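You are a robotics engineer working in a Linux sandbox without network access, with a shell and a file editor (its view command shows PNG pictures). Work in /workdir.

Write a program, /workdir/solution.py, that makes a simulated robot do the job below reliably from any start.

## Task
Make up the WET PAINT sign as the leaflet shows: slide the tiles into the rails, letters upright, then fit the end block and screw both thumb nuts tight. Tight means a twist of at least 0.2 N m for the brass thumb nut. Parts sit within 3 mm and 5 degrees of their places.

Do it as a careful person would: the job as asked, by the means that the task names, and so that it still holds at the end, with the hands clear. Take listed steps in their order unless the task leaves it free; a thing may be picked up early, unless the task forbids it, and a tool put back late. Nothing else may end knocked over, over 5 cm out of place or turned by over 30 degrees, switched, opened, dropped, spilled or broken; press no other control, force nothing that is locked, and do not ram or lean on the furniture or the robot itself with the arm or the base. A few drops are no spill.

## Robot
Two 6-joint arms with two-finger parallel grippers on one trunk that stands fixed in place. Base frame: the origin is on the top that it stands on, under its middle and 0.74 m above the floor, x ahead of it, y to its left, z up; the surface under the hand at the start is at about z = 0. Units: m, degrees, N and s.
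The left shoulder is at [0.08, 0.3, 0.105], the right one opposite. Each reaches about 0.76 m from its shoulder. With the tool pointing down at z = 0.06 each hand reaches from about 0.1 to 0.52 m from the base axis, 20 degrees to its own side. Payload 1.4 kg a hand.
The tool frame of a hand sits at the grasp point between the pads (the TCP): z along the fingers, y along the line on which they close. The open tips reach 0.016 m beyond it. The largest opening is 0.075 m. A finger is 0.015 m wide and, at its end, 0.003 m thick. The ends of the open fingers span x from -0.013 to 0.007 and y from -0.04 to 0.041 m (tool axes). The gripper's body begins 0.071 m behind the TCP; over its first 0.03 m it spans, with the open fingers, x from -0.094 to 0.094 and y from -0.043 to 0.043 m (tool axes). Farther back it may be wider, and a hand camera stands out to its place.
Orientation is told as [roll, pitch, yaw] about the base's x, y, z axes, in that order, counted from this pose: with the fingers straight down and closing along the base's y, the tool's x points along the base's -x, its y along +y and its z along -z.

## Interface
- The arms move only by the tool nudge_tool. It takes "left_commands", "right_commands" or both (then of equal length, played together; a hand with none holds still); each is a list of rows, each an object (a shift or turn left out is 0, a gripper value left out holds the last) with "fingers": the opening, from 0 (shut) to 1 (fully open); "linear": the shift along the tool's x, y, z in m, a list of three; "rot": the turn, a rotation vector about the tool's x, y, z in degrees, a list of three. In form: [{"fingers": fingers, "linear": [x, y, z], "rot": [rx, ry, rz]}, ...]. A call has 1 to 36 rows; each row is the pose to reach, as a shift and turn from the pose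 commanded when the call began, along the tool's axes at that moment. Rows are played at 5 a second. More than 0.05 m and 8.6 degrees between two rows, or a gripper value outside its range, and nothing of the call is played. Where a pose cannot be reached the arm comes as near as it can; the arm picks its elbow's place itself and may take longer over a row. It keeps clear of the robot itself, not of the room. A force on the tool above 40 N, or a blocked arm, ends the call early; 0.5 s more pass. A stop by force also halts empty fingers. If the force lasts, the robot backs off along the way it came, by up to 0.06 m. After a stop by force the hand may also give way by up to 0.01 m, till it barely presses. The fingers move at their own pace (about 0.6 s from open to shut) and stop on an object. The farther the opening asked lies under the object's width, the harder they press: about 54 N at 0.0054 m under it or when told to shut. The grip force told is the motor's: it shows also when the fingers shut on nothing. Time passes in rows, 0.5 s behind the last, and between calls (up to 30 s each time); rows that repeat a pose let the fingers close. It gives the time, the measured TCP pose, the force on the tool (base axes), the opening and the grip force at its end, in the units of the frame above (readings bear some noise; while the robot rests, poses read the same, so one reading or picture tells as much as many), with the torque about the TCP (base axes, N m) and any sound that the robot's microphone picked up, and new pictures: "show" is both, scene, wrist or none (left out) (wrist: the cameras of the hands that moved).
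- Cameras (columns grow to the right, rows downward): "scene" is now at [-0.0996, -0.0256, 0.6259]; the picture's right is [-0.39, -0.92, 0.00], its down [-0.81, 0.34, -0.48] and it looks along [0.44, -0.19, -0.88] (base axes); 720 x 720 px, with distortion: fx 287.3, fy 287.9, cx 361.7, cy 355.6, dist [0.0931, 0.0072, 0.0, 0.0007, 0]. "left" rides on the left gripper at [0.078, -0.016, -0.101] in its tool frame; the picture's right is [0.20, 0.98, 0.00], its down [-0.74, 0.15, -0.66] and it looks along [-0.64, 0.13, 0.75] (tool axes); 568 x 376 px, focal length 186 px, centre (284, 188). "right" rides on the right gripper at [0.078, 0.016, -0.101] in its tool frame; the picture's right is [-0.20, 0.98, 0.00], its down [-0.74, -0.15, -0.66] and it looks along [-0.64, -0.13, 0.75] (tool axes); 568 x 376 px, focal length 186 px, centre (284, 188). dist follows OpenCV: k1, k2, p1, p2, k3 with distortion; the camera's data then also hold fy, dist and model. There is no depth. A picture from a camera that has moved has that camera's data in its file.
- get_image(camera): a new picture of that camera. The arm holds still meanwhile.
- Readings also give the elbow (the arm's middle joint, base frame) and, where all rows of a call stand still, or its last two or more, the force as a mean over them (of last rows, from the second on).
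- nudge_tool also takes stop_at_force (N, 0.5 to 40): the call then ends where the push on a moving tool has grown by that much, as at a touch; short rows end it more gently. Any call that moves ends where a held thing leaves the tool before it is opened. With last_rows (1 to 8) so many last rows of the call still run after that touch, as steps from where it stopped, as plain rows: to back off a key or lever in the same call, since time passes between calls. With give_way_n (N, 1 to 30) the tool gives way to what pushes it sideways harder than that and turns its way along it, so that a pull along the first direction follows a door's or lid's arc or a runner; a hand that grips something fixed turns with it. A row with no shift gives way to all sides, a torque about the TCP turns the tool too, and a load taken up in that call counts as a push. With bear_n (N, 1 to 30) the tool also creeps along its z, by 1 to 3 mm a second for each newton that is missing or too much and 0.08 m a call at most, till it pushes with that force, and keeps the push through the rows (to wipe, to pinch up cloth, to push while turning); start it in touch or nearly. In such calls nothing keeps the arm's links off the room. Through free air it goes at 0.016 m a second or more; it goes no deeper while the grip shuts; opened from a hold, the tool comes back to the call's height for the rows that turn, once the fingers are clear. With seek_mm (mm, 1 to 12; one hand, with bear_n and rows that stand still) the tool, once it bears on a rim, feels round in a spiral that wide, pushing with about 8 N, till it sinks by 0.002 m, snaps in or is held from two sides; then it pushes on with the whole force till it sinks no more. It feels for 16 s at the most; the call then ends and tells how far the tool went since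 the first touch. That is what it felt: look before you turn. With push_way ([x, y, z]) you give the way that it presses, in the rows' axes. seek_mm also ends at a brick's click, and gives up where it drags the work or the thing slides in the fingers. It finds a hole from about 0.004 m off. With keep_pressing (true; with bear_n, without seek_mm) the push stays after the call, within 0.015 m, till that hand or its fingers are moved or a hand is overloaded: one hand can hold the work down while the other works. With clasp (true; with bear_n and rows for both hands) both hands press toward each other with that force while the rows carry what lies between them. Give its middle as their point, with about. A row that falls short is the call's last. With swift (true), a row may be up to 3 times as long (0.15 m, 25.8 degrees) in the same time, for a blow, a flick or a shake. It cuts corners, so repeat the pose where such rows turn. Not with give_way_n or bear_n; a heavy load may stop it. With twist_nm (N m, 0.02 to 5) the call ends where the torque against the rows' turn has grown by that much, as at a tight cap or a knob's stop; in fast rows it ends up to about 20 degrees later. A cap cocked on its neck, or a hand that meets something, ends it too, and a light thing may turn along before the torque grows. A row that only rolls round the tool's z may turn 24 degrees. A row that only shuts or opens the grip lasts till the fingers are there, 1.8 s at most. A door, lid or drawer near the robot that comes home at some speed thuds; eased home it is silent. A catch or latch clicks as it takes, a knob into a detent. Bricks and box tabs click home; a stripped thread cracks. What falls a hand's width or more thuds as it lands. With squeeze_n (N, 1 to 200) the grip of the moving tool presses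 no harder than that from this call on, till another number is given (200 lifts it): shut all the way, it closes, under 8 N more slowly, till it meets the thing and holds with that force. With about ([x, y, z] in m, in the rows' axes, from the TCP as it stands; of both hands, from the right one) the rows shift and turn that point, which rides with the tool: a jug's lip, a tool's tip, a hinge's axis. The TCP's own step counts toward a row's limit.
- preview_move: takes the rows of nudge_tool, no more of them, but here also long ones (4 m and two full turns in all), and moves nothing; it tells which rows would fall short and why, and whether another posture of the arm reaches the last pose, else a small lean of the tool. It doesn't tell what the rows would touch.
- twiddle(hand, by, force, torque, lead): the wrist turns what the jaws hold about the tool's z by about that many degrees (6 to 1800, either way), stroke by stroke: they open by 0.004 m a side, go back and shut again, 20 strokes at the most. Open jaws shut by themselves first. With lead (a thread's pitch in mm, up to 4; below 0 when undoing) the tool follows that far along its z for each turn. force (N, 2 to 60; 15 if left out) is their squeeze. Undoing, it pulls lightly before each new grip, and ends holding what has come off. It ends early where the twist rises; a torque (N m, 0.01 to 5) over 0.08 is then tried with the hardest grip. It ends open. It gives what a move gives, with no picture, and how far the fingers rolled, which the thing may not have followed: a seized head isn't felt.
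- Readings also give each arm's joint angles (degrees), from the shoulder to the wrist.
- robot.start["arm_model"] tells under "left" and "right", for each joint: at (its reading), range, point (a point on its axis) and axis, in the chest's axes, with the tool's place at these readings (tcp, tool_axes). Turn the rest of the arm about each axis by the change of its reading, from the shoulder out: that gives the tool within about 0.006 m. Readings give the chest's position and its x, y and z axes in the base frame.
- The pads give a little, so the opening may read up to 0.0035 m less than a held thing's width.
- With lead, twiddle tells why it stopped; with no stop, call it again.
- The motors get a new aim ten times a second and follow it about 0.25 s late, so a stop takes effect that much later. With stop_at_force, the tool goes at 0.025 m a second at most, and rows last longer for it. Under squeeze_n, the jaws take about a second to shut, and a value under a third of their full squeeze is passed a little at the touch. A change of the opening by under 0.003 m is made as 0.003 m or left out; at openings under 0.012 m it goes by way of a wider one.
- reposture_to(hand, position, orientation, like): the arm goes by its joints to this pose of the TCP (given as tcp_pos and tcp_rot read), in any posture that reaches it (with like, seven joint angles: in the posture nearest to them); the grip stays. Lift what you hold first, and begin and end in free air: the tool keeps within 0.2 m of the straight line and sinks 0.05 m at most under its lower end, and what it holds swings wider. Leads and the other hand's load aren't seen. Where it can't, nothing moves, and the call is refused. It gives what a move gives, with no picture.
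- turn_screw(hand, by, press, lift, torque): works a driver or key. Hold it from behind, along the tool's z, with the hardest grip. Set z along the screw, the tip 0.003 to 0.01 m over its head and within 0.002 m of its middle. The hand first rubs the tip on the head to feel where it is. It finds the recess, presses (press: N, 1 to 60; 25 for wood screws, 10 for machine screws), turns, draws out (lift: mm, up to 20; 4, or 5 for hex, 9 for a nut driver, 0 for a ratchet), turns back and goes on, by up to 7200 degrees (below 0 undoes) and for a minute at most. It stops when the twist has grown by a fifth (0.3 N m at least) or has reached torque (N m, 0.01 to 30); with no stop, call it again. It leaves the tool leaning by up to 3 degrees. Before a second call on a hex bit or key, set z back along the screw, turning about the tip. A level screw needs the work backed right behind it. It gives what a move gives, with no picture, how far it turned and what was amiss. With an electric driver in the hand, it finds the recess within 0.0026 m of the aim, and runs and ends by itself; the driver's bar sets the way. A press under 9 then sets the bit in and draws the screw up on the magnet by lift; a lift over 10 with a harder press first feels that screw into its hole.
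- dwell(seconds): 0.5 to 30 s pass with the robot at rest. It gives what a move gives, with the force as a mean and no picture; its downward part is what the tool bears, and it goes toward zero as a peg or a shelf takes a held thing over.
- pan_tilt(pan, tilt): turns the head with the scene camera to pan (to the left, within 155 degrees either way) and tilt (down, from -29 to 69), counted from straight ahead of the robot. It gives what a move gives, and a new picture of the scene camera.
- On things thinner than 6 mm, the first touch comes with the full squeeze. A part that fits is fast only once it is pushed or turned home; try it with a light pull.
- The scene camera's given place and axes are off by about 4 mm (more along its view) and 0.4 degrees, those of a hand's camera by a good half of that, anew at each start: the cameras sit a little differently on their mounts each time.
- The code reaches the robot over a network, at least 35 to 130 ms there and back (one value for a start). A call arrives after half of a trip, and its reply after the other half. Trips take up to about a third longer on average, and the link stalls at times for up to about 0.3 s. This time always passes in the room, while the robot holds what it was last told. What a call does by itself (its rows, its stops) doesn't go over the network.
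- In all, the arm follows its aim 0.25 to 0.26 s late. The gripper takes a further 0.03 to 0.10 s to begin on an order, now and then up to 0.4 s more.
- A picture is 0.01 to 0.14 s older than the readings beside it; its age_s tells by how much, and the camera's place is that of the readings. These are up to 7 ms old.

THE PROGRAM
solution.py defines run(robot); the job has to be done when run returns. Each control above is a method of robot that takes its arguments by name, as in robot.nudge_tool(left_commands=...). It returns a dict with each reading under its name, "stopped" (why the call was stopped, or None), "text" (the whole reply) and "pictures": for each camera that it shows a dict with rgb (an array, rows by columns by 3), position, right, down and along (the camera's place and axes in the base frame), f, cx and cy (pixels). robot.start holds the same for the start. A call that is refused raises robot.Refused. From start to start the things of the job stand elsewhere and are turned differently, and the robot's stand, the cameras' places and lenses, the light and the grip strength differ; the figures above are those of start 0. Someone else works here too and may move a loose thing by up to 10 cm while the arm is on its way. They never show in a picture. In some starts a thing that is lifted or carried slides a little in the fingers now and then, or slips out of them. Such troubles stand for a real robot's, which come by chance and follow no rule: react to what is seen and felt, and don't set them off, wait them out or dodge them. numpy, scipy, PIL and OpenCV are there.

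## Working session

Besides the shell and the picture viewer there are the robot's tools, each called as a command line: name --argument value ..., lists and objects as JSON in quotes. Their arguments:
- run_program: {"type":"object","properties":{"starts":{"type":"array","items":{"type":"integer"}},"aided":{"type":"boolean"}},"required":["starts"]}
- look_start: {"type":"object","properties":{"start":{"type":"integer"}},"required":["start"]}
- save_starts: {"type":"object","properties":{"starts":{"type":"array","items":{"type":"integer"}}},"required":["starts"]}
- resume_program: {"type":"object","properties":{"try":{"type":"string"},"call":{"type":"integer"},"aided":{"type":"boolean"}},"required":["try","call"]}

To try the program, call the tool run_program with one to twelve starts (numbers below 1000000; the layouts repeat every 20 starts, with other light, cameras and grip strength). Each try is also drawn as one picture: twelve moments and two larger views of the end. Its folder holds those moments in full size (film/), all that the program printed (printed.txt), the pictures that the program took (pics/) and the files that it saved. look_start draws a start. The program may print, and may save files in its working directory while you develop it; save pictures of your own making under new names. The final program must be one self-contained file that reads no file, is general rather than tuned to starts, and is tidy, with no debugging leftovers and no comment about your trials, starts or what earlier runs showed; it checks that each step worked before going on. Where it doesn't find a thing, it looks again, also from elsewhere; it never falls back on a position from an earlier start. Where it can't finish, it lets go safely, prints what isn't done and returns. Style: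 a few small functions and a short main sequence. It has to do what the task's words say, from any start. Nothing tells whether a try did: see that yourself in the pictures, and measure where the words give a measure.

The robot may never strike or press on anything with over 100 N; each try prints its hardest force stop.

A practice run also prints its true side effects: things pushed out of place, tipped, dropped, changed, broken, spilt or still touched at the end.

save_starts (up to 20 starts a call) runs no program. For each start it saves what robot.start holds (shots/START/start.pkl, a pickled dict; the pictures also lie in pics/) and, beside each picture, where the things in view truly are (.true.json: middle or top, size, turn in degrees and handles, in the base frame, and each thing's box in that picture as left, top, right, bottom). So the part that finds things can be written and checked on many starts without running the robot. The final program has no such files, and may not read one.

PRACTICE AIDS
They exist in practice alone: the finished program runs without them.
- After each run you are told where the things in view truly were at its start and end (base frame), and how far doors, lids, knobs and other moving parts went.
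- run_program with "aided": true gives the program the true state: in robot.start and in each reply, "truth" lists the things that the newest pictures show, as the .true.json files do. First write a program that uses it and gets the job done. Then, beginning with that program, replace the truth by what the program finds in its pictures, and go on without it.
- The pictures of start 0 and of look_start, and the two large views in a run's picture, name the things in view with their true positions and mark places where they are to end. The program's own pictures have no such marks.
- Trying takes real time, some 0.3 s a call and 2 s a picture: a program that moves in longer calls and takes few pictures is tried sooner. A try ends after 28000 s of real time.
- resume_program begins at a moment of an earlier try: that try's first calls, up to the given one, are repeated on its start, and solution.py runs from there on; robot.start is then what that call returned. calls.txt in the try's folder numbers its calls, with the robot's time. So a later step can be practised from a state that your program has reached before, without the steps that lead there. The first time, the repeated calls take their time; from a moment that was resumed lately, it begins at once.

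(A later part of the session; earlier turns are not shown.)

run_program --starts '[1020,1021,1022,1023,1024,1025,1026,1027,1028,1029]'

```text
start 1020: the program ran to its end; ended at 1533 s after 787 calls; force stops 0; side effects: none; picture: runs/093_start1020/film.png
truly, at the start (base frame, m): railed sign board middle [0.305, -0.224, 0.019], turned 41.0 degrees; diamond tile middle [0.434, 0.081, 0.011], turned -88.0 degrees; letter w tile middle [0.465, -0.526, 0.011], turned -97.0 degrees; letter e tile middle [0.345, 0.169, 0.011], turned -88.0 degrees; letter t tile middle [0.262, 0.076, 0.011], turned -88.0 degrees; diamond tile middle [0.371, -0.59, 0.011], turned -97.0 degrees; letter p tile middle [0.259, 0.166, 0.011], turned -88.0 degrees; letter a tile middle [0.457, -0.6, 0.011], turned -97.0 degrees; letter i tile middle [0.431, 0.171, 0.011], turned -88.0 degrees; letter n tile middle [0.348, 0.079, 0.011], turned -88.0 degrees; letter t tile middle [0.38, -0.516, 0.011], turned -97.0 degrees; end block middle [0.392, -0.67, 0.01], turned -97.0 degrees; brass thumb nut middle [0.106, -0.461, 0.007], turned -152.0 degrees; brass thumb nut middle [0.257, -0.564, 0.011], turned -47.0 degrees; tile tray middle [0.346, 0.124, 0.007], turned -88.0 degrees; end block tray middle [0.371, -0.593, 0.007], turned -97.0 degrees
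truly, at the end (base frame, m): railed sign board middle [0.305, -0.223, 0.019], turned 41.0 degrees; diamond tile middle [0.214, -0.254, 0.021], turned 41.0 degrees; letter w tile middle [0.247, -0.225, 0.021], turned 41.0 degrees; letter e tile middle [0.281, -0.196, 0.021], turned 41.0 degrees; letter t tile middle [0.314, -0.168, 0.021], turned 41.0 degrees; diamond tile middle [0.348, -0.139, 0.021], turned 41.0 degrees; letter p tile middle [0.261, -0.308, 0.021], turned 41.0 degrees; letter a tile middle [0.294, -0.28, 0.021], turned 41.0 degrees; letter i tile middle [0.328, -0.251, 0.021], turned 41.0 degrees; letter n tile middle [0.361, -0.223, 0.021], turned 41.0 degrees; letter t tile middle [0.395, -0.194, 0.021], turned 41.0 degrees; end block middle [0.408, -0.135, 0.02], turned -140.0 degrees; brass thumb nut middle [0.457, -0.191, 0.033], turned 154.0 degrees; brass thumb nut middle [0.361, -0.078, 0.033], turned -69.0 degrees; end block tray middle [0.371, -0.593, 0.007], turned -97.0 degrees; orange t-shirt middle [0.297, -0.84, 0.035], its own corners (two of the hem, then the upper outer ends) [[0.216, -0.835, 0.002], [0.292, -0.817, 0.001], [0.313, -0.938, 0.001], [0.236, -0.767, 0.003]], the middle of its top edge [0.389, -0.893, 0.002], 17% lying open
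a thumb nut: the nut is not where it was
The sign is made up.

start 1021: the program ran to its end; ended at 1562 s after 847 calls; force stops 0; side effects: none; picture: runs/093_start1021/film.png
truly, at the start (base frame, m): railed sign board middle [0.308, -0.21, 0.019], turned 116.0 degrees; diamond tile middle [0.452, 0.074, 0.011], turned -91.0 degrees; letter w tile middle [0.451, -0.458, 0.011], turned -90.0 degrees; letter e tile middle [0.368, 0.166, 0.011], turned -91.0 degrees; letter t tile middle [0.28, 0.077, 0.011], turned -91.0 degrees; diamond tile middle [0.365, -0.534, 0.011], turned -90.0 degrees; letter p tile middle [0.282, 0.167, 0.011], turned -91.0 degrees; letter a tile middle [0.451, -0.533, 0.011], turned -90.0 degrees; letter i tile middle [0.454, 0.164, 0.011], turned -91.0 degrees; letter n tile middle [0.366, 0.076, 0.011], turned -91.0 degrees; letter t tile middle [0.365, -0.459, 0.011], turned -90.0 degrees; end block middle [0.395, -0.611, 0.01], turned -90.0 degrees; brass thumb nut middle [0.299, -0.514, 0.011], turned -6.0 degrees; brass thumb nut middle [0.123, -0.431, 0.007], turned 46.0 degrees; end block tray middle [0.365, -0.537, 0.007], turned -90.0 degrees; tile tray middle [0.367, 0.121, 0.007], turned -91.0 degrees
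truly, at the end (base frame, m): railed sign board middle [0.309, -0.209, 0.019], turned 116.0 degrees; diamond tile middle [0.315, -0.304, 0.021], turned 116.0 degrees; letter w tile middle [0.296, -0.265, 0.021], turned 116.0 degrees; letter e tile middle [0.277, -0.225, 0.021], turned 116.0 degrees; letter t tile middle [0.258, -0.185, 0.021], turned 116.0 degrees; diamond tile middle [0.239, -0.146, 0.021], turned 115.0 degrees; letter p tile middle [0.38, -0.273, 0.021], turned 116.0 degrees; letter a tile middle [0.361, -0.234, 0.021], turned 116.0 degrees; letter i tile middle [0.342, -0.194, 0.021], turned 116.0 degrees; letter n tile middle [0.323, -0.154, 0.021], turned 115.0 degrees; letter t tile middle [0.304, -0.115, 0.021], turned 115.0 degrees; end block middle [0.251, -0.086, 0.02], turned -65.0 degrees; brass thumb nut middle [0.184, -0.117, 0.033], turned -71.0 degrees; brass thumb nut middle [0.317, -0.054, 0.033], turned -49.0 degrees; end block tray middle [0.365, -0.537, 0.007], turned -90.0 degrees; orange t-shirt middle [0.297, -0.84, 0.035], its own corners (two of the hem, then the upper outer ends) [[0.216, -0.835, 0.002], [0.292, -0.817, 0.001], [0.313, -0.938, 0.001], [0.236, -0.767, 0.003]], the middle of its top edge [0.389, -0.893, 0.002], 17% lying open
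The sign is made up.

start 1022: the program ran to its end; ended at 1524 s after 924 calls; force stops 0; side effects: none; picture: runs/093_start1022/film.png
truly, at the start (base frame, m): railed sign board middle [0.362, -0.144, 0.019], turned -104.0 degrees; diamond tile middle [0.45, 0.154, 0.011], turned -95.0 degrees; letter w tile middle [0.396, -0.449, 0.011], turned -76.0 degrees; letter e tile middle [0.371, 0.251, 0.011], turned -95.0 degrees; letter t tile middle [0.278, 0.169, 0.011], turned -95.0 degrees; diamond tile middle [0.331, -0.543, 0.011], turned -76.0 degrees; letter p tile middle [0.286, 0.258, 0.011], turned -95.0 degrees; letter a tile middle [0.414, -0.521, 0.011], turned -76.0 degrees; letter i tile middle [0.457, 0.244, 0.011], turned -95.0 degrees; letter n tile middle [0.364, 0.162, 0.011], turned -95.0 degrees; letter t tile middle [0.312, -0.47, 0.011], turned -76.0 degrees; end block middle [0.379, -0.61, 0.01], turned -76.0 degrees; brass thumb nut middle [0.27, -0.362, 0.007], turned -42.0 degrees; brass thumb nut middle [0.144, -0.313, 0.007], turned -163.0 degrees; tile tray middle [0.368, 0.206, 0.007], turned -95.0 degrees; end block tray middle [0.332, -0.546, 0.007], turned -76.0 degrees
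truly, at the end (base frame, m): railed sign board middle [0.363, -0.143, 0.019], turned -104.0 degrees; diamond tile middle [0.378, -0.237, 0.021], turned -104.0 degrees; letter w tile middle [0.409, -0.109, 0.021], turned -104.0 degrees; letter e tile middle [0.398, -0.151, 0.021], turned -104.0 degrees; letter t tile middle [0.308, -0.22, 0.021], turned -104.0 degrees; diamond tile middle [0.419, -0.066, 0.021], turned -104.0 degrees; letter p tile middle [0.349, -0.049, 0.021], turned -104.0 degrees; letter a tile middle [0.339, -0.092, 0.021], turned -104.0 degrees; letter i tile middle [0.329, -0.134, 0.021], turned -104.0 degrees; letter n tile middle [0.318, -0.177, 0.021], turned -104.0 degrees; letter t tile middle [0.388, -0.194, 0.021], turned -104.0 degrees; end block middle [0.332, -0.276, 0.02], turned -103.0 degrees; brass thumb nut middle [0.403, -0.293, 0.033], turned 3.0 degrees; brass thumb nut middle [0.259, -0.259, 0.033], turned -134.0 degrees; end block tray middle [0.331, -0.546, 0.007], turned -76.0 degrees; orange t-shirt middle [0.297, -0.79, 0.035], its own corners (two of the hem, then the upper outer ends) [[0.216, -0.785, 0.002], [0.292, -0.767, 0.001], [0.313, -0.888, 0.001], [0.236, -0.717, 0.003]], the middle of its top edge [0.389, -0.843, 0.002], 17% lying open
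The sign is made up.

start 1023: the program ran to its end; ended at 1485 s after 1025 calls; force stops 0; side effects: none; picture: runs/093_start1023/film.png
truly, at the start (base frame, m): railed sign board middle [0.3, 0.074, 0.019], turned -148.0 degrees; diamond tile middle [0.424, 0.416, 0.011], turned -88.0 degrees; letter w tile middle [0.46, -0.195, 0.011], turned -81.0 degrees; letter e tile middle [0.335, 0.503, 0.011], turned -88.0 degrees; letter t tile middle [0.252, 0.411, 0.011], turned -88.0 degrees; diamond tile middle [0.387, -0.282, 0.011], turned -81.0 degrees; letter p tile middle [0.249, 0.501, 0.011], turned -88.0 degrees; letter a tile middle [0.472, -0.269, 0.011], turned -81.0 degrees; letter i tile middle [0.421, 0.506, 0.011], turned -88.0 degrees; letter n tile middle [0.338, 0.413, 0.011], turned -88.0 degrees; letter t tile middle [0.375, -0.208, 0.011], turned -81.0 degrees; end block middle [0.428, -0.354, 0.01], turned -81.0 degrees; brass thumb nut middle [0.253, -0.116, 0.007], turned 81.0 degrees; brass thumb nut middle [0.069, -0.171, 0.007], turned -136.0 degrees; end block tray middle [0.387, -0.285, 0.007], turned -81.0 degrees; tile tray middle [0.336, 0.458, 0.007], turned -88.0 degrees
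truly, at the end (base frame, m): railed sign board middle [0.3, 0.075, 0.019], turned -149.0 degrees; diamond tile middle [0.244, -0.001, 0.021], turned -148.0 degrees; letter w tile middle [0.356, 0.068, 0.021], turned -148.0 degrees; letter e tile middle [0.319, 0.045, 0.021], turned -148.0 degrees; letter t tile middle [0.206, 0.061, 0.021], turned -149.0 degrees; diamond tile middle [0.394, 0.091, 0.021], turned -148.0 degrees; letter p tile middle [0.357, 0.152, 0.021], turned -149.0 degrees; letter a tile middle [0.319, 0.13, 0.021], turned -149.0 degrees; letter i tile middle [0.282, 0.107, 0.021], turned -149.0 degrees; letter n tile middle [0.244, 0.084, 0.021], turned -149.0 degrees; letter t tile middle [0.281, 0.022, 0.021], turned -148.0 degrees; end block middle [0.183, 0.005, 0.02], turned 31.0 degrees; brass thumb nut middle [0.222, -0.059, 0.033], turned 83.0 degrees; brass thumb nut middle [0.145, 0.067, 0.033], turned 106.0 degrees; orange t-shirt middle [0.297, -0.54, 0.035], its own corners (two of the hem, then the upper outer ends) [[0.216, -0.535, 0.002], [0.292, -0.517, 0.001], [0.313, -0.638, 0.001], [0.236, -0.467, 0.003]], the middle of its top edge [0.389, -0.593, 0.002], 17% lying open; tile tray middle [0.336, 0.458, 0.007], turned -88.0 degrees
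tile 5 of PAINT: a part slipped out of the left hand
The sign is made up.

start 1024: the program ran to its end; ended at 2027 s after 1126 calls; force stops 0; side effects: none; picture: runs/093_start1024/film.png
truly, at the start (base frame, m): railed sign board middle [0.393, -0.105, 0.019], turned 87.0 degrees; diamond tile middle [0.418, 0.169, 0.011], turned -85.0 degrees; letter w tile middle [0.438, -0.38, 0.011], turned -89.0 degrees; letter e tile middle [0.325, 0.252, 0.011], turned -85.0 degrees; letter t tile middle [0.247, 0.155, 0.011], turned -85.0 degrees; diamond tile middle [0.354, -0.457, 0.011], turned -89.0 degrees; letter p tile middle [0.239, 0.244, 0.011], turned -85.0 degrees; letter a tile middle [0.44, -0.455, 0.011], turned -89.0 degrees; letter i tile middle [0.411, 0.259, 0.011], turned -85.0 degrees; letter n tile middle [0.333, 0.162, 0.011], turned -85.0 degrees; letter t tile middle [0.352, -0.382, 0.011], turned -89.0 degrees; end block middle [0.386, -0.533, 0.01], turned -89.0 degrees; brass thumb nut middle [0.247, -0.275, 0.007], turned -129.0 degrees; tile tray middle [0.329, 0.207, 0.007], turned -85.0 degrees; end block tray middle [0.354, -0.46, 0.007], turned -89.0 degrees; wet paint sign leaflet middle [0.623, -0.082, 0.133], turned -90.0 degrees
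truly, at the end (base frame, m): railed sign board middle [0.394, -0.106, 0.019], turned 86.0 degrees; diamond tile middle [0.352, -0.192, 0.021], turned 86.0 degrees; letter w tile middle [0.355, -0.148, 0.021], turned 86.0 degrees; letter e tile middle [0.357, -0.104, 0.021], turned 86.0 degrees; letter t tile middle [0.36, -0.061, 0.021], turned 86.0 degrees; diamond tile middle [0.363, -0.017, 0.021], turned 86.0 degrees; letter p tile middle [0.424, -0.197, 0.021], turned 87.0 degrees; letter a tile middle [0.427, -0.153, 0.021], turned 87.0 degrees; letter i tile middle [0.43, -0.109, 0.021], turned 87.0 degrees; letter n tile middle [0.433, -0.065, 0.021], turned 87.0 degrees; letter t tile middle [0.435, -0.021, 0.021], turned 87.0 degrees; end block middle [0.403, 0.029, 0.02], turned -94.0 degrees; brass thumb nut middle [0.329, 0.035, 0.033], turned 169.0 degrees; brass thumb nut middle [0.477, 0.025, 0.033], turned -88.0 degrees; orange t-shirt middle [0.297, -0.74, 0.035], its own corners (two of the hem, then the upper outer ends) [[0.216, -0.735, 0.002], [0.292, -0.717, 0.001], [0.313, -0.838, 0.001], [0.236, -0.667, 0.003]], the middle of its top edge [0.389, -0.793, 0.002], 17% lying open; end block tray middle [0.354, -0.46, 0.007], turned -89.0 degrees
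tile 5 of PAINT: the T has been moved
a thumb nut: a part slipped out of the left hand
The sign is made up.

start 1025: the program ran to its end; ended at 1551 s after 857 calls; force stops 0; side effects: none; picture: runs/093_start1025/film.png
truly, at the start (base frame, m): railed sign board middle [0.32, -0.156, 0.019], turned -94.0 degrees; diamond tile middle [0.423, 0.16, 0.011], turned -88.0 degrees; letter w tile middle [0.469, -0.461, 0.011], turned -87.0 degrees; letter e tile middle [0.334, 0.247, 0.011], turned -88.0 degrees; letter t tile middle [0.251, 0.153, 0.011], turned -88.0 degrees; diamond tile middle [0.387, -0.54, 0.011], turned -87.0 degrees; letter p tile middle [0.248, 0.243, 0.011], turned -88.0 degrees; letter a tile middle [0.473, -0.535, 0.011], turned -87.0 degrees; letter i tile middle [0.419, 0.25, 0.011], turned -88.0 degrees; letter n tile middle [0.337, 0.157, 0.011], turned -88.0 degrees; letter t tile middle [0.383, -0.465, 0.011], turned -87.0 degrees; end block middle [0.42, -0.615, 0.01], turned -87.0 degrees; brass thumb nut middle [0.302, -0.492, 0.011], turned 51.0 degrees; brass thumb nut middle [0.307, -0.357, 0.007], turned -93.0 degrees; tile tray middle [0.335, 0.202, 0.007], turned -88.0 degrees; end block tray middle [0.387, -0.543, 0.007], turned -87.0 degrees
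truly, at the end (base frame, m): railed sign board middle [0.322, -0.156, 0.019], turned -93.0 degrees; diamond tile middle [0.353, -0.246, 0.021], turned -93.0 degrees; letter w tile middle [0.361, -0.114, 0.021], turned -94.0 degrees; letter e tile middle [0.358, -0.158, 0.021], turned -93.0 degrees; letter t tile middle [0.282, -0.241, 0.021], turned -93.0 degrees; diamond tile middle [0.363, -0.07, 0.021], turned -94.0 degrees; letter p tile middle [0.291, -0.066, 0.021], turned -93.0 degrees; letter a tile middle [0.289, -0.11, 0.021], turned -93.0 degrees; letter i tile middle [0.286, -0.153, 0.021], turned -93.0 degrees; letter n tile middle [0.284, -0.197, 0.021], turned -93.0 degrees; letter t tile middle [0.355, -0.202, 0.021], turned -93.0 degrees; end block middle [0.315, -0.292, 0.02], turned -93.0 degrees; brass thumb nut middle [0.241, -0.289, 0.033], turned 12.0 degrees; brass thumb nut middle [0.389, -0.297, 0.033], turned -36.0 degrees; orange t-shirt middle [0.297, -0.79, 0.035], its own corners (two of the hem, then the upper outer ends) [[0.216, -0.785, 0.002], [0.292, -0.767, 0.001], [0.313, -0.888, 0.001], [0.236, -0.717, 0.003]], the middle of its top edge [0.389, -0.843, 0.002], 17% lying open; end block tray middle [0.387, -0.543, 0.007], turned -87.0 degrees
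a thumb nut: the nut is not where it was
The sign is made up.

start 1026: the program ran to its end; ended at 1533 s after 825 calls; force stops 0; side effects: none; picture: runs/093_start1026/film.png
truly, at the start (base frame, m): railed sign board middle [0.333, -0.097, 0.019], turned -81.0 degrees; diamond tile middle [0.449, 0.19, 0.011], turned -100.0 degrees; letter w tile middle [0.484, -0.4, 0.011], turned -89.0 degrees; letter e tile middle [0.38, 0.294, 0.011], turned -100.0 degrees; letter t tile middle [0.28, 0.221, 0.011], turned -100.0 degrees; diamond tile middle [0.399, -0.477, 0.011], turned -89.0 degrees; letter p tile middle [0.296, 0.309, 0.011], turned -100.0 degrees; letter a tile middle [0.485, -0.475, 0.011], turned -89.0 degrees; letter i tile middle [0.465, 0.279, 0.011], turned -100.0 degrees; letter n tile middle [0.364, 0.205, 0.011], turned -100.0 degrees; letter t tile middle [0.398, -0.402, 0.011], turned -89.0 degrees; end block middle [0.431, -0.553, 0.01], turned -89.0 degrees; brass thumb nut middle [0.233, -0.313, 0.007], turned 47.0 degrees; brass thumb nut middle [0.286, -0.418, 0.011], turned 158.0 degrees; tile tray middle [0.372, 0.25, 0.007], turned -100.0 degrees; end block tray middle [0.399, -0.48, 0.007], turned -89.0 degrees
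truly, at the end (base frame, m): railed sign board middle [0.333, -0.097, 0.019], turned -81.0 degrees; diamond tile middle [0.382, -0.177, 0.021], turned -81.0 degrees; letter w tile middle [0.361, -0.047, 0.021], turned -81.0 degrees; letter e tile middle [0.368, -0.09, 0.021], turned -81.0 degrees; letter t tile middle [0.311, -0.188, 0.021], turned -81.0 degrees; diamond tile middle [0.354, -0.003, 0.021], turned -81.0 degrees; letter p tile middle [0.284, -0.014, 0.021], turned -81.0 degrees; letter a tile middle [0.291, -0.058, 0.021], turned -81.0 degrees; letter i tile middle [0.297, -0.101, 0.021], turned -81.0 degrees; letter n tile middle [0.304, -0.145, 0.021], turned -81.0 degrees; letter t tile middle [0.375, -0.133, 0.021], turned -81.0 degrees; end block middle [0.353, -0.232, 0.02], turned -81.0 degrees; brass thumb nut middle [0.427, -0.22, 0.033], turned 114.0 degrees; brass thumb nut middle [0.281, -0.243, 0.033], turned -147.0 degrees; orange t-shirt middle [0.297, -0.74, 0.035], its own corners (two of the hem, then the upper outer ends) [[0.216, -0.735, 0.002], [0.292, -0.717, 0.001], [0.313, -0.838, 0.001], [0.236, -0.667, 0.003]], the middle of its top edge [0.389, -0.793, 0.002], 17% lying open; end block tray middle [0.399, -0.479, 0.007], turned -89.0 degrees
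The sign is made up.

start 1027: the program ran to its end; ended at 1774 s after 1052 calls; force stops 0; side effects: none; picture: runs/093_start1027/film.png
truly, at the start (base frame, m): railed sign board middle [0.253, -0.006, 0.019], turned -161.0 degrees; diamond tile middle [0.35, 0.264, 0.011], turned -94.0 degrees; letter w tile middle [0.378, -0.375, 0.011], turned -95.0 degrees; letter e tile middle [0.27, 0.359, 0.011], turned -94.0 degrees; letter t tile middle [0.179, 0.275, 0.011], turned -94.0 degrees; diamond tile middle [0.286, -0.442, 0.011], turned -95.0 degrees; letter p tile middle [0.184, 0.365, 0.011], turned -94.0 degrees; letter a tile middle [0.371, -0.449, 0.011], turned -95.0 degrees; letter i tile middle [0.356, 0.354, 0.011], turned -94.0 degrees; letter n tile middle [0.264, 0.27, 0.011], turned -94.0 degrees; letter t tile middle [0.293, -0.367, 0.011], turned -95.0 degrees; end block middle [0.309, -0.521, 0.01], turned -95.0 degrees; brass thumb nut middle [0.206, -0.232, 0.007], turned -95.0 degrees; tile tray middle [0.267, 0.314, 0.007], turned -94.0 degrees; wet paint sign leaflet middle [0.554, -0.183, 0.133], turned -91.0 degrees; end block tray middle [0.286, -0.445, 0.007], turned -95.0 degrees
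truly, at the end (base frame, m): railed sign board middle [0.251, -0.007, 0.019], turned -161.0 degrees; diamond tile middle [0.347, -0.012, 0.021], turned -161.0 degrees; letter w tile middle [0.306, -0.026, 0.021], turned -161.0 degrees; letter e tile middle [0.264, -0.041, 0.021], turned -161.0 degrees; letter t tile middle [0.222, -0.055, 0.021], turned -161.0 degrees; diamond tile middle [0.181, -0.069, 0.021], turned -161.0 degrees; letter p tile middle [0.324, 0.056, 0.021], turned -161.0 degrees; letter a tile middle [0.283, 0.042, 0.021], turned -161.0 degrees; letter i tile middle [0.241, 0.028, 0.021], turned -161.0 degrees; letter n tile middle [0.199, 0.014, 0.021], turned -161.0 degrees; letter t tile middle [0.157, 0.0, 0.021], turned -161.0 degrees; end block middle [0.123, -0.05, 0.02], turned 19.0 degrees; brass thumb nut middle [0.098, 0.019, 0.033], turned -45.0 degrees; brass thumb nut middle [0.146, -0.121, 0.033], turned -104.0 degrees; orange t-shirt middle [0.247, -0.69, 0.035], its own corners (two of the hem, then the upper outer ends) [[0.166, -0.685, 0.002], [0.242, -0.667, 0.001], [0.263, -0.788, 0.001], [0.186, -0.617, 0.003]], the middle of its top edge [0.339, -0.743, 0.002], 17% lying open; end block tray middle [0.286, -0.445, 0.007], turned -95.0 degrees
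tile 1 of PAINT: the P is not where it was
The sign is made up.

start 1028: the program ran to its end; ended at 1532 s after 796 calls; force stops 0; side effects: none; picture: runs/093_start1028/film.png
truly, at the start (base frame, m): railed sign board middle [0.262, -0.098, 0.019], turned 174.0 degrees; diamond tile middle [0.426, 0.102, 0.011], turned -93.0 degrees; letter w tile middle [0.401, -0.38, 0.011], turned -86.0 degrees; letter e tile middle [0.344, 0.196, 0.011], turned -93.0 degrees; letter t tile middle [0.254, 0.11, 0.011], turned -93.0 degrees; diamond tile middle [0.32, -0.461, 0.011], turned -86.0 degrees; letter p tile middle [0.258, 0.2, 0.011], turned -93.0 degrees; letter a tile middle [0.406, -0.455, 0.011], turned -86.0 degrees; letter i tile middle [0.43, 0.192, 0.011], turned -93.0 degrees; letter n tile middle [0.34, 0.106, 0.011], turned -93.0 degrees; letter t tile middle [0.315, -0.386, 0.011], turned -86.0 degrees; end block middle [0.355, -0.536, 0.01], turned -86.0 degrees; brass thumb nut middle [0.211, -0.399, 0.011], turned 118.0 degrees; brass thumb nut middle [0.23, -0.47, 0.011], turned 94.0 degrees; end block tray middle [0.32, -0.464, 0.007], turned -86.0 degrees; tile tray middle [0.342, 0.151, 0.007], turned -93.0 degrees
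truly, at the end (base frame, m): railed sign board middle [0.261, -0.098, 0.019], turned 174.0 degrees; diamond tile middle [0.346, -0.143, 0.021], turned 174.0 degrees; letter w tile middle [0.303, -0.138, 0.021], turned 174.0 degrees; letter e tile middle [0.259, -0.134, 0.021], turned 174.0 degrees; letter t tile middle [0.215, -0.13, 0.021], turned 174.0 degrees; diamond tile middle [0.171, -0.125, 0.021], turned 174.0 degrees; letter p tile middle [0.353, -0.071, 0.021], turned 174.0 degrees; letter a tile middle [0.31, -0.067, 0.021], turned 174.0 degrees; letter i tile middle [0.266, -0.062, 0.021], turned 174.0 degrees; letter n tile middle [0.222, -0.058, 0.021], turned 174.0 degrees; letter t tile middle [0.178, -0.053, 0.021], turned 174.0 degrees; end block middle [0.126, -0.084, 0.02], turned -6.0 degrees; brass thumb nut middle [0.118, -0.158, 0.033], turned 83.0 degrees; brass thumb nut middle [0.133, -0.01, 0.033], turned 59.0 degrees; orange t-shirt middle [0.297, -0.74, 0.035], its own corners (two of the hem, then the upper outer ends) [[0.216, -0.735, 0.002], [0.292, -0.717, 0.001], [0.313, -0.838, 0.001], [0.236, -0.667, 0.003]], the middle of its top edge [0.389, -0.793, 0.002], 17% lying open; end block tray middle [0.32, -0.464, 0.007], turned -86.0 degrees
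The sign is made up.

start 1029: the program ran to its end; ended at 1857 s after 1004 calls; force stops 0; side effects: none; picture: runs/093_start1029/film.png
truly, at the start (base frame, m): railed sign board middle [0.279, 0.121, 0.019], turned -5.0 degrees; diamond tile middle [0.437, 0.405, 0.011], turned -81.0 degrees; letter w tile middle [0.465, -0.187, 0.011], turned -85.0 degrees; letter e tile middle [0.338, 0.481, 0.011], turned -81.0 degrees; letter t tile middle [0.267, 0.379, 0.011], turned -81.0 degrees; diamond tile middle [0.386, -0.269, 0.011], turned -85.0 degrees; letter p tile middle [0.253, 0.467, 0.011], turned -81.0 degrees; letter a tile middle [0.471, -0.262, 0.011], turned -85.0 degrees; letter i tile middle [0.423, 0.494, 0.011], turned -81.0 degrees; letter n tile middle [0.352, 0.392, 0.011], turned -81.0 degrees; letter t tile middle [0.38, -0.194, 0.011], turned -85.0 degrees; end block middle [0.421, -0.343, 0.01], turned -85.0 degrees; brass thumb nut middle [0.267, -0.191, 0.011], turned -125.0 degrees; brass thumb nut middle [0.12, -0.132, 0.007], turned -35.0 degrees; end block tray middle [0.386, -0.272, 0.007], turned -85.0 degrees; tile tray middle [0.345, 0.436, 0.007], turned -81.0 degrees
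truly, at the end (base frame, m): railed sign board middle [0.281, 0.121, 0.019], turned -5.0 degrees; diamond tile middle [0.195, 0.164, 0.021], turned -5.0 degrees; letter w tile middle [0.239, 0.16, 0.021], turned -5.0 degrees; letter e tile middle [0.283, 0.157, 0.021], turned -5.0 degrees; letter t tile middle [0.364, 0.078, 0.021], turned -5.0 degrees; diamond tile middle [0.37, 0.15, 0.021], turned -5.0 degrees; letter p tile middle [0.189, 0.092, 0.021], turned -5.0 degrees; letter a tile middle [0.233, 0.089, 0.021], turned -5.0 degrees; letter i tile middle [0.277, 0.085, 0.021], turned -5.0 degrees; letter n tile middle [0.321, 0.081, 0.021], turned -5.0 degrees; letter t tile middle [0.327, 0.153, 0.021], turned -5.0 degrees; end block middle [0.416, 0.109, 0.02], turned -5.0 degrees; brass thumb nut middle [0.423, 0.184, 0.033], turned 14.0 degrees; brass thumb nut middle [0.411, 0.036, 0.033], turned -18.0 degrees; orange t-shirt middle [0.297, -0.54, 0.035], its own corners (two of the hem, then the upper outer ends) [[0.216, -0.535, 0.002], [0.292, -0.517, 0.001], [0.313, -0.638, 0.001], [0.236, -0.467, 0.003]], the middle of its top edge [0.389, -0.593, 0.002], 17% lying open; tile tray middle [0.345, 0.436, 0.007], turned -81.0 degrees
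the end block: a part slipped out of the left hand
The sign is made up.
```

```bash
cd /workdir && cmp solution.py tmp/final_v12.py && echo same && python3 - <<'EOF'
src=open('dev/t_end.py').read()
head,tail=src.split('D={')[0],src.split('\n}\n',1)[1]
D='''D={
1009:".278 .121 -5|.192 .164 -5 .236 .16 -5 .28 .157 -5 .362 .078 -4 .367 .15 -5 .186 .093 -5 .23 .089 -5 .274 .085 -5 .318 .082 -5 .324 .153 -5|.413 .11 -5|.42 .184 .408 .037",
1010:".261 .03 -20|.355 .034 -20 .231 .079 -20 .272 .064 -20 .331 -.034 -19 .19 .094 -20 .166 .026 -19 .207 .011 -19 .248 -.004 -19 .29 -.019 -19 .314 .049 -20|.389 -.017 -19|.414 .054 .364 -.086",
1011:".306 -.134 -104|.319 -.228 -104 .352 -.1 -105 .341 -.143 -105 .25 -.21 -104 .363 -.057 -104 .294 -.039 -104 .283 -.082 -104 .272 -.125 -104 .261 -.167 -104 .33 -.185 -105|.272 -.267 -104|.344 -.285 .201 -.248",
1012:".357 -.236 -114|.354 -.33 -115 .409 -.21 -115 .39 -.25 -115 .289 -.301 -114 .427 -.17 -115 .361 -.14 -114 .343 -.181 -114 .325 -.221 -114 .306 -.261 -114 .372 -.29 -115|.301 -.36 -114|.368 -.391 .233 -.33",
1013:".352 -.094 -88|.391 -.18 -88 .387 -.048 -88 .388 -.092 -88 .319 -.182 -88 .385 -.004 -88 .313 -.006 -88 .315 -.05 -88 .316 -.094 -88 .318 -.138 -88 .389 -.136 -88|.357 -.231 -88|.431 -.228 .283 -.233",
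1014:".351 -.188 -91|.385 -.275 -91 .388 -.143 -91 .387 -.187 -91 .313 -.274 -91 .388 -.099 -91 .316 -.098 -91 .316 -.142 -91 .315 -.186 -91 .314 -.23 -91 .386 -.231 -91|.348 -.325 -91|.275 -.323 .423 -.325",
1015:".362 -.089 -93|.394 -.178 -93 .4 -.046 -93 .398 -.09 -93 .322 -.174 -93 .403 -.002 -93 .33 .002 -93 .329 -.042 -93 .326 -.086 -93 .324 -.13 -93 .396 -.134 -93|.355 -.226 -93|.429 -.229 .281 -.221",
1016:".254 .108 6|.162 .134 6 .205 .139 6 .249 .144 6 .293 .148 6 .337 .153 6 .17 .062 6 .213 .067 6 .257 .072 6 .301 .077 6 .345 .082 6|.389 .123 6|.398 .05 .382 .197",
1017:".275 -.051 178|.187 -.085 178 .319 -.088 178 .275 -.087 178 .189 -.012 178 .363 -.089 178 .365 -.018 178 .321 -.017 178 .277 -.015 178 .233 -.014 178 .231 -.086 178|.139 -.048 -2|.136 -.121 .14 .027",
1018:".303 -.089 -178|.394 -.121 -178 .35 -.123 -178 .306 -.125 -178 .262 -.126 -178 .218 -.128 -178 .391 -.05 -178 .347 -.051 -178 .303 -.053 -178 .259 -.055 -178 .215 -.057 -178|.167 -.093 2|.17 -.168 .164 -.02",
1019:".262 -.023 -27|.357 -.029 -27 .238 .03 -27 .278 .01 -27 .325 -.093 -26 .199 .05 -27 .167 -.015 -26 .206 -.034 -26 .246 -.054 -26 .285 -.074 -26 .317 -.01 -27|.385 -.083 -26|.418 -.017 .352 -.15",
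1020:".305 -.223 41|.214 -.254 41 .247 -.225 41 .281 -.196 41 .314 -.168 41 .348 -.139 41 .261 -.308 41 .294 -.28 41 .328 -.251 41 .361 -.223 41 .395 -.194 41|.408 -.135 -140|.457 -.191 .361 -.078",
1021:".309 -.209 116|.315 -.304 116 .296 -.265 116 .277 -.225 116 .258 -.185 116 .239 -.146 115 .38 -.273 116 .361 -.234 116 .342 -.194 116 .323 -.154 115 .304 -.115 115|.251 -.086 -65|.184 -.117 .317 -.054",
1022:".363 -.143 -104|.378 -.237 -104 .409 -.109 -104 .398 -.151 -104 .308 -.22 -104 .419 -.066 -104 .349 -.049 -104 .339 -.092 -104 .329 -.134 -104 .318 -.177 -104 .388 -.194 -104|.332 -.276 -103|.403 -.293 .259 -.259",
1023:".3 .075 -149|.244 -.001 -148 .356 .068 -148 .319 .045 -148 .206 .061 -149 .394 .091 -148 .357 .152 -149 .319 .13 -149 .282 .107 -149 .244 .084 -149 .281 .022 -148|.183 .005 31|.222 -.059 .145 .067",
1024:".394 -.106 86|.352 -.192 86 .355 -.148 86 .357 -.104 86 .36 -.061 86 .363 -.017 86 .424 -.197 87 .427 -.153 87 .43 -.109 87 .433 -.065 87 .435 -.021 87|.403 .029 -94|.329 .035 .477 .025",
1025:".322 -.156 -93|.353 -.246 -93 .361 -.114 -94 .358 -.158 -93 .282 -.241 -93 .363 -.07 -94 .291 -.066 -93 .289 -.11 -93 .286 -.153 -93 .284 -.197 -93 .355 -.202 -93|.315 -.292 -93|.241 -.289 .389 -.297",
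1026:".333 -.097 -81|.382 -.177 -81 .361 -.047 -81 .368 -.09 -81 .311 -.188 -81 .354 -.003 -81 .284 -.014 -81 .291 -.058 -81 .297 -.101 -81 .304 -.145 -81 .375 -.133 -81|.353 -.232 -81|.427 -.22 .281 -.243",
1027:".251 -.007 -161|.347 -.012 -161 .306 -.026 -161 .264 -.041 -161 .222 -.055 -161 .181 -.069 -161 .324 .056 -161 .283 .042 -161 .241 .028 -161 .199 .014 -161 .157 .0 -161|.123 -.05 19|.098 .019 .146 -.121",
1028:".261 -.098 174|.346 -.143 174 .303 -.138 174 .259 -.134 174 .215 -.13 174 .171 -.125 174 .353 -.071 174 .31 -.067 174 .266 -.062 174 .222 -.058 174 .178 -.053 174|.126 -.084 -6|.118 -.158 .133 -.01",
1029:".281 .121 -5|.195 .164 -5 .239 .16 -5 .283 .157 -5 .364 .078 -5 .37 .15 -5 .189 .092 -5 .233 .089 -5 .277 .085 -5 .321 .081 -5 .327 .153 -5|.416 .109 -5|.423 .184 .411 .036",
}
'''
open('dev/t_end2.py','w').write(head+D+tail)
EOF
python3 dev/t_end2.py; timeout 100 python3 dev/t_leaf.py 092; timeout 100 python3 dev/t_leaf.py 093; grep -n "truth\|imwrite\|pickle\|open(" solution.py; grep -n "#" solution.py | grep -i "start [0-9]\|trial\|debug\|earlier run"
python3 - <<'EOF'
import cv2,glob,numpy as np
ims=[]
for d in sorted(glob.glob('/workdir/runs/09[23]_*')):
    im=cv2.imread(d+'/film.png')[400:600,1020:1220][10:150]
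    im=cv2.resize(im,None,fx=1.7,fy=1.7,interpolation=cv2.INTER_CUBIC); cv2.putText(im,d[-4:],(5,22),0,.7,(0,255,255),2); ims.append(im)
while len(ims)%5: ims.append(ims[0]*0)
cv2.imwrite('/workdir/tmp/v.png',np.vstack([np.hstack(ims[k:k+5]) for k in range(0,len(ims),5)]))
EOF
```

```text
same
1009 worst tile 0.8 block 1.1 nuts 0.8 mm, turn 1 deg
1010 worst tile 1.6 block 0.8 nuts 0.9 mm, turn 1 deg
1011 worst tile 1.4 block 0.8 nuts 0.8 mm, turn 1 deg
1012 worst tile 1.3 block 0.5 nuts 0.3 mm, turn 1 deg
1013 worst tile 0.8 block 0.7 nuts 0.4 mm, turn 0 deg
1014 worst tile 0.8 block 0.9 nuts 0.7 mm, turn 0 deg
1015 worst tile 0.8 block 0.7 nuts 0.5 mm, turn 0 deg
1016 worst tile 1.0 block 0.7 nuts 0.6 mm, turn 0 deg
1017 worst tile 1.0 block 0.8 nuts 0.7 mm, turn 0 deg
1018 worst tile 0.8 block 1.2 nuts 0.6 mm, turn 0 deg
1019 worst tile 1.7 block 1.2 nuts 1.0 mm, turn 1 deg
1020 worst tile 0.9 block 1.0 nuts 0.3 mm, turn 1 deg
1021 worst tile 1.4 block 0.8 nuts 1.0 mm, turn 1 deg
1022 worst tile 1.8 block 0.9 nuts 0.6 mm, turn 1 deg
1023 worst tile 1.6 block 0.9 nuts 0.6 mm, turn 1 deg
1024 worst tile 1.4 block 1.2 nuts 0.5 mm, turn 1 deg
1025 worst tile 1.5 block 0.5 nuts 0.8 mm, turn 1 deg
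1026 worst tile 0.9 block 1.0 nuts 0.5 mm, turn 0 deg
1027 worst tile 0.7 block 1.5 nuts 0.4 mm, turn 0 deg
1028 worst tile 0.8 block 0.8 nuts 0.6 mm, turn 0 deg
1029 worst tile 0.8 block 1.3 nuts 0.4 mm, turn 0 deg
092 1009*:1.00(0,0) 1010:1.00(0,0) 1011:1.00(0,0) 1012:1.00(0,0) 1013:1.00(0,0) 1014:1.00(0,0) 1015:1.00(0,0) 1016*:1.00(0,0) 1017*:1.00(0,0) 1018*:1.00(0,0) 1019:1.00(0,0)
093 1020*:1.00(0,0) 1021:1.00(0,0) 1022:1.00(0,0) 1023*:1.00(0,0) 1024*:1.00(0,0) 1025*:1.00(0,0) 1026:1.00(0,0) 1027*:1.00(0,0) 1028:1.00(0,0) 1029*:1.00(0,0)
```

View /workdir/tmp/v.png

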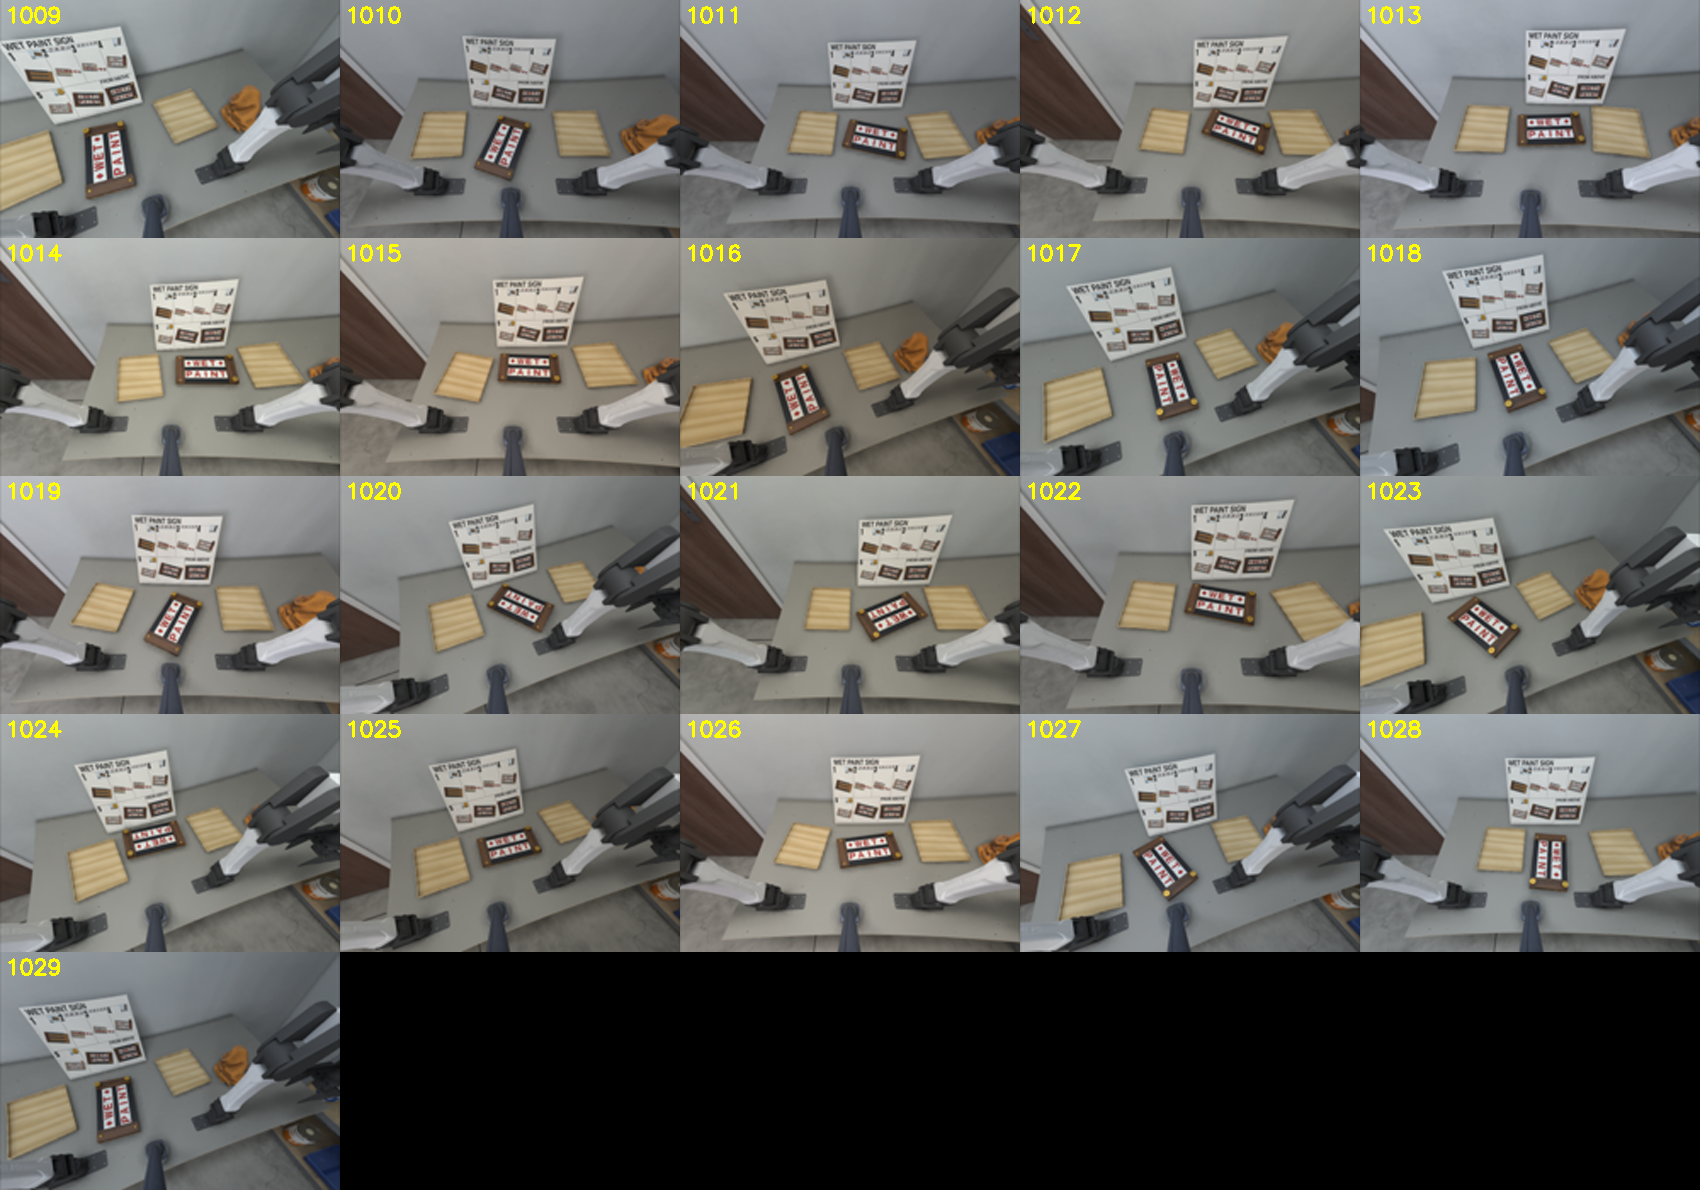

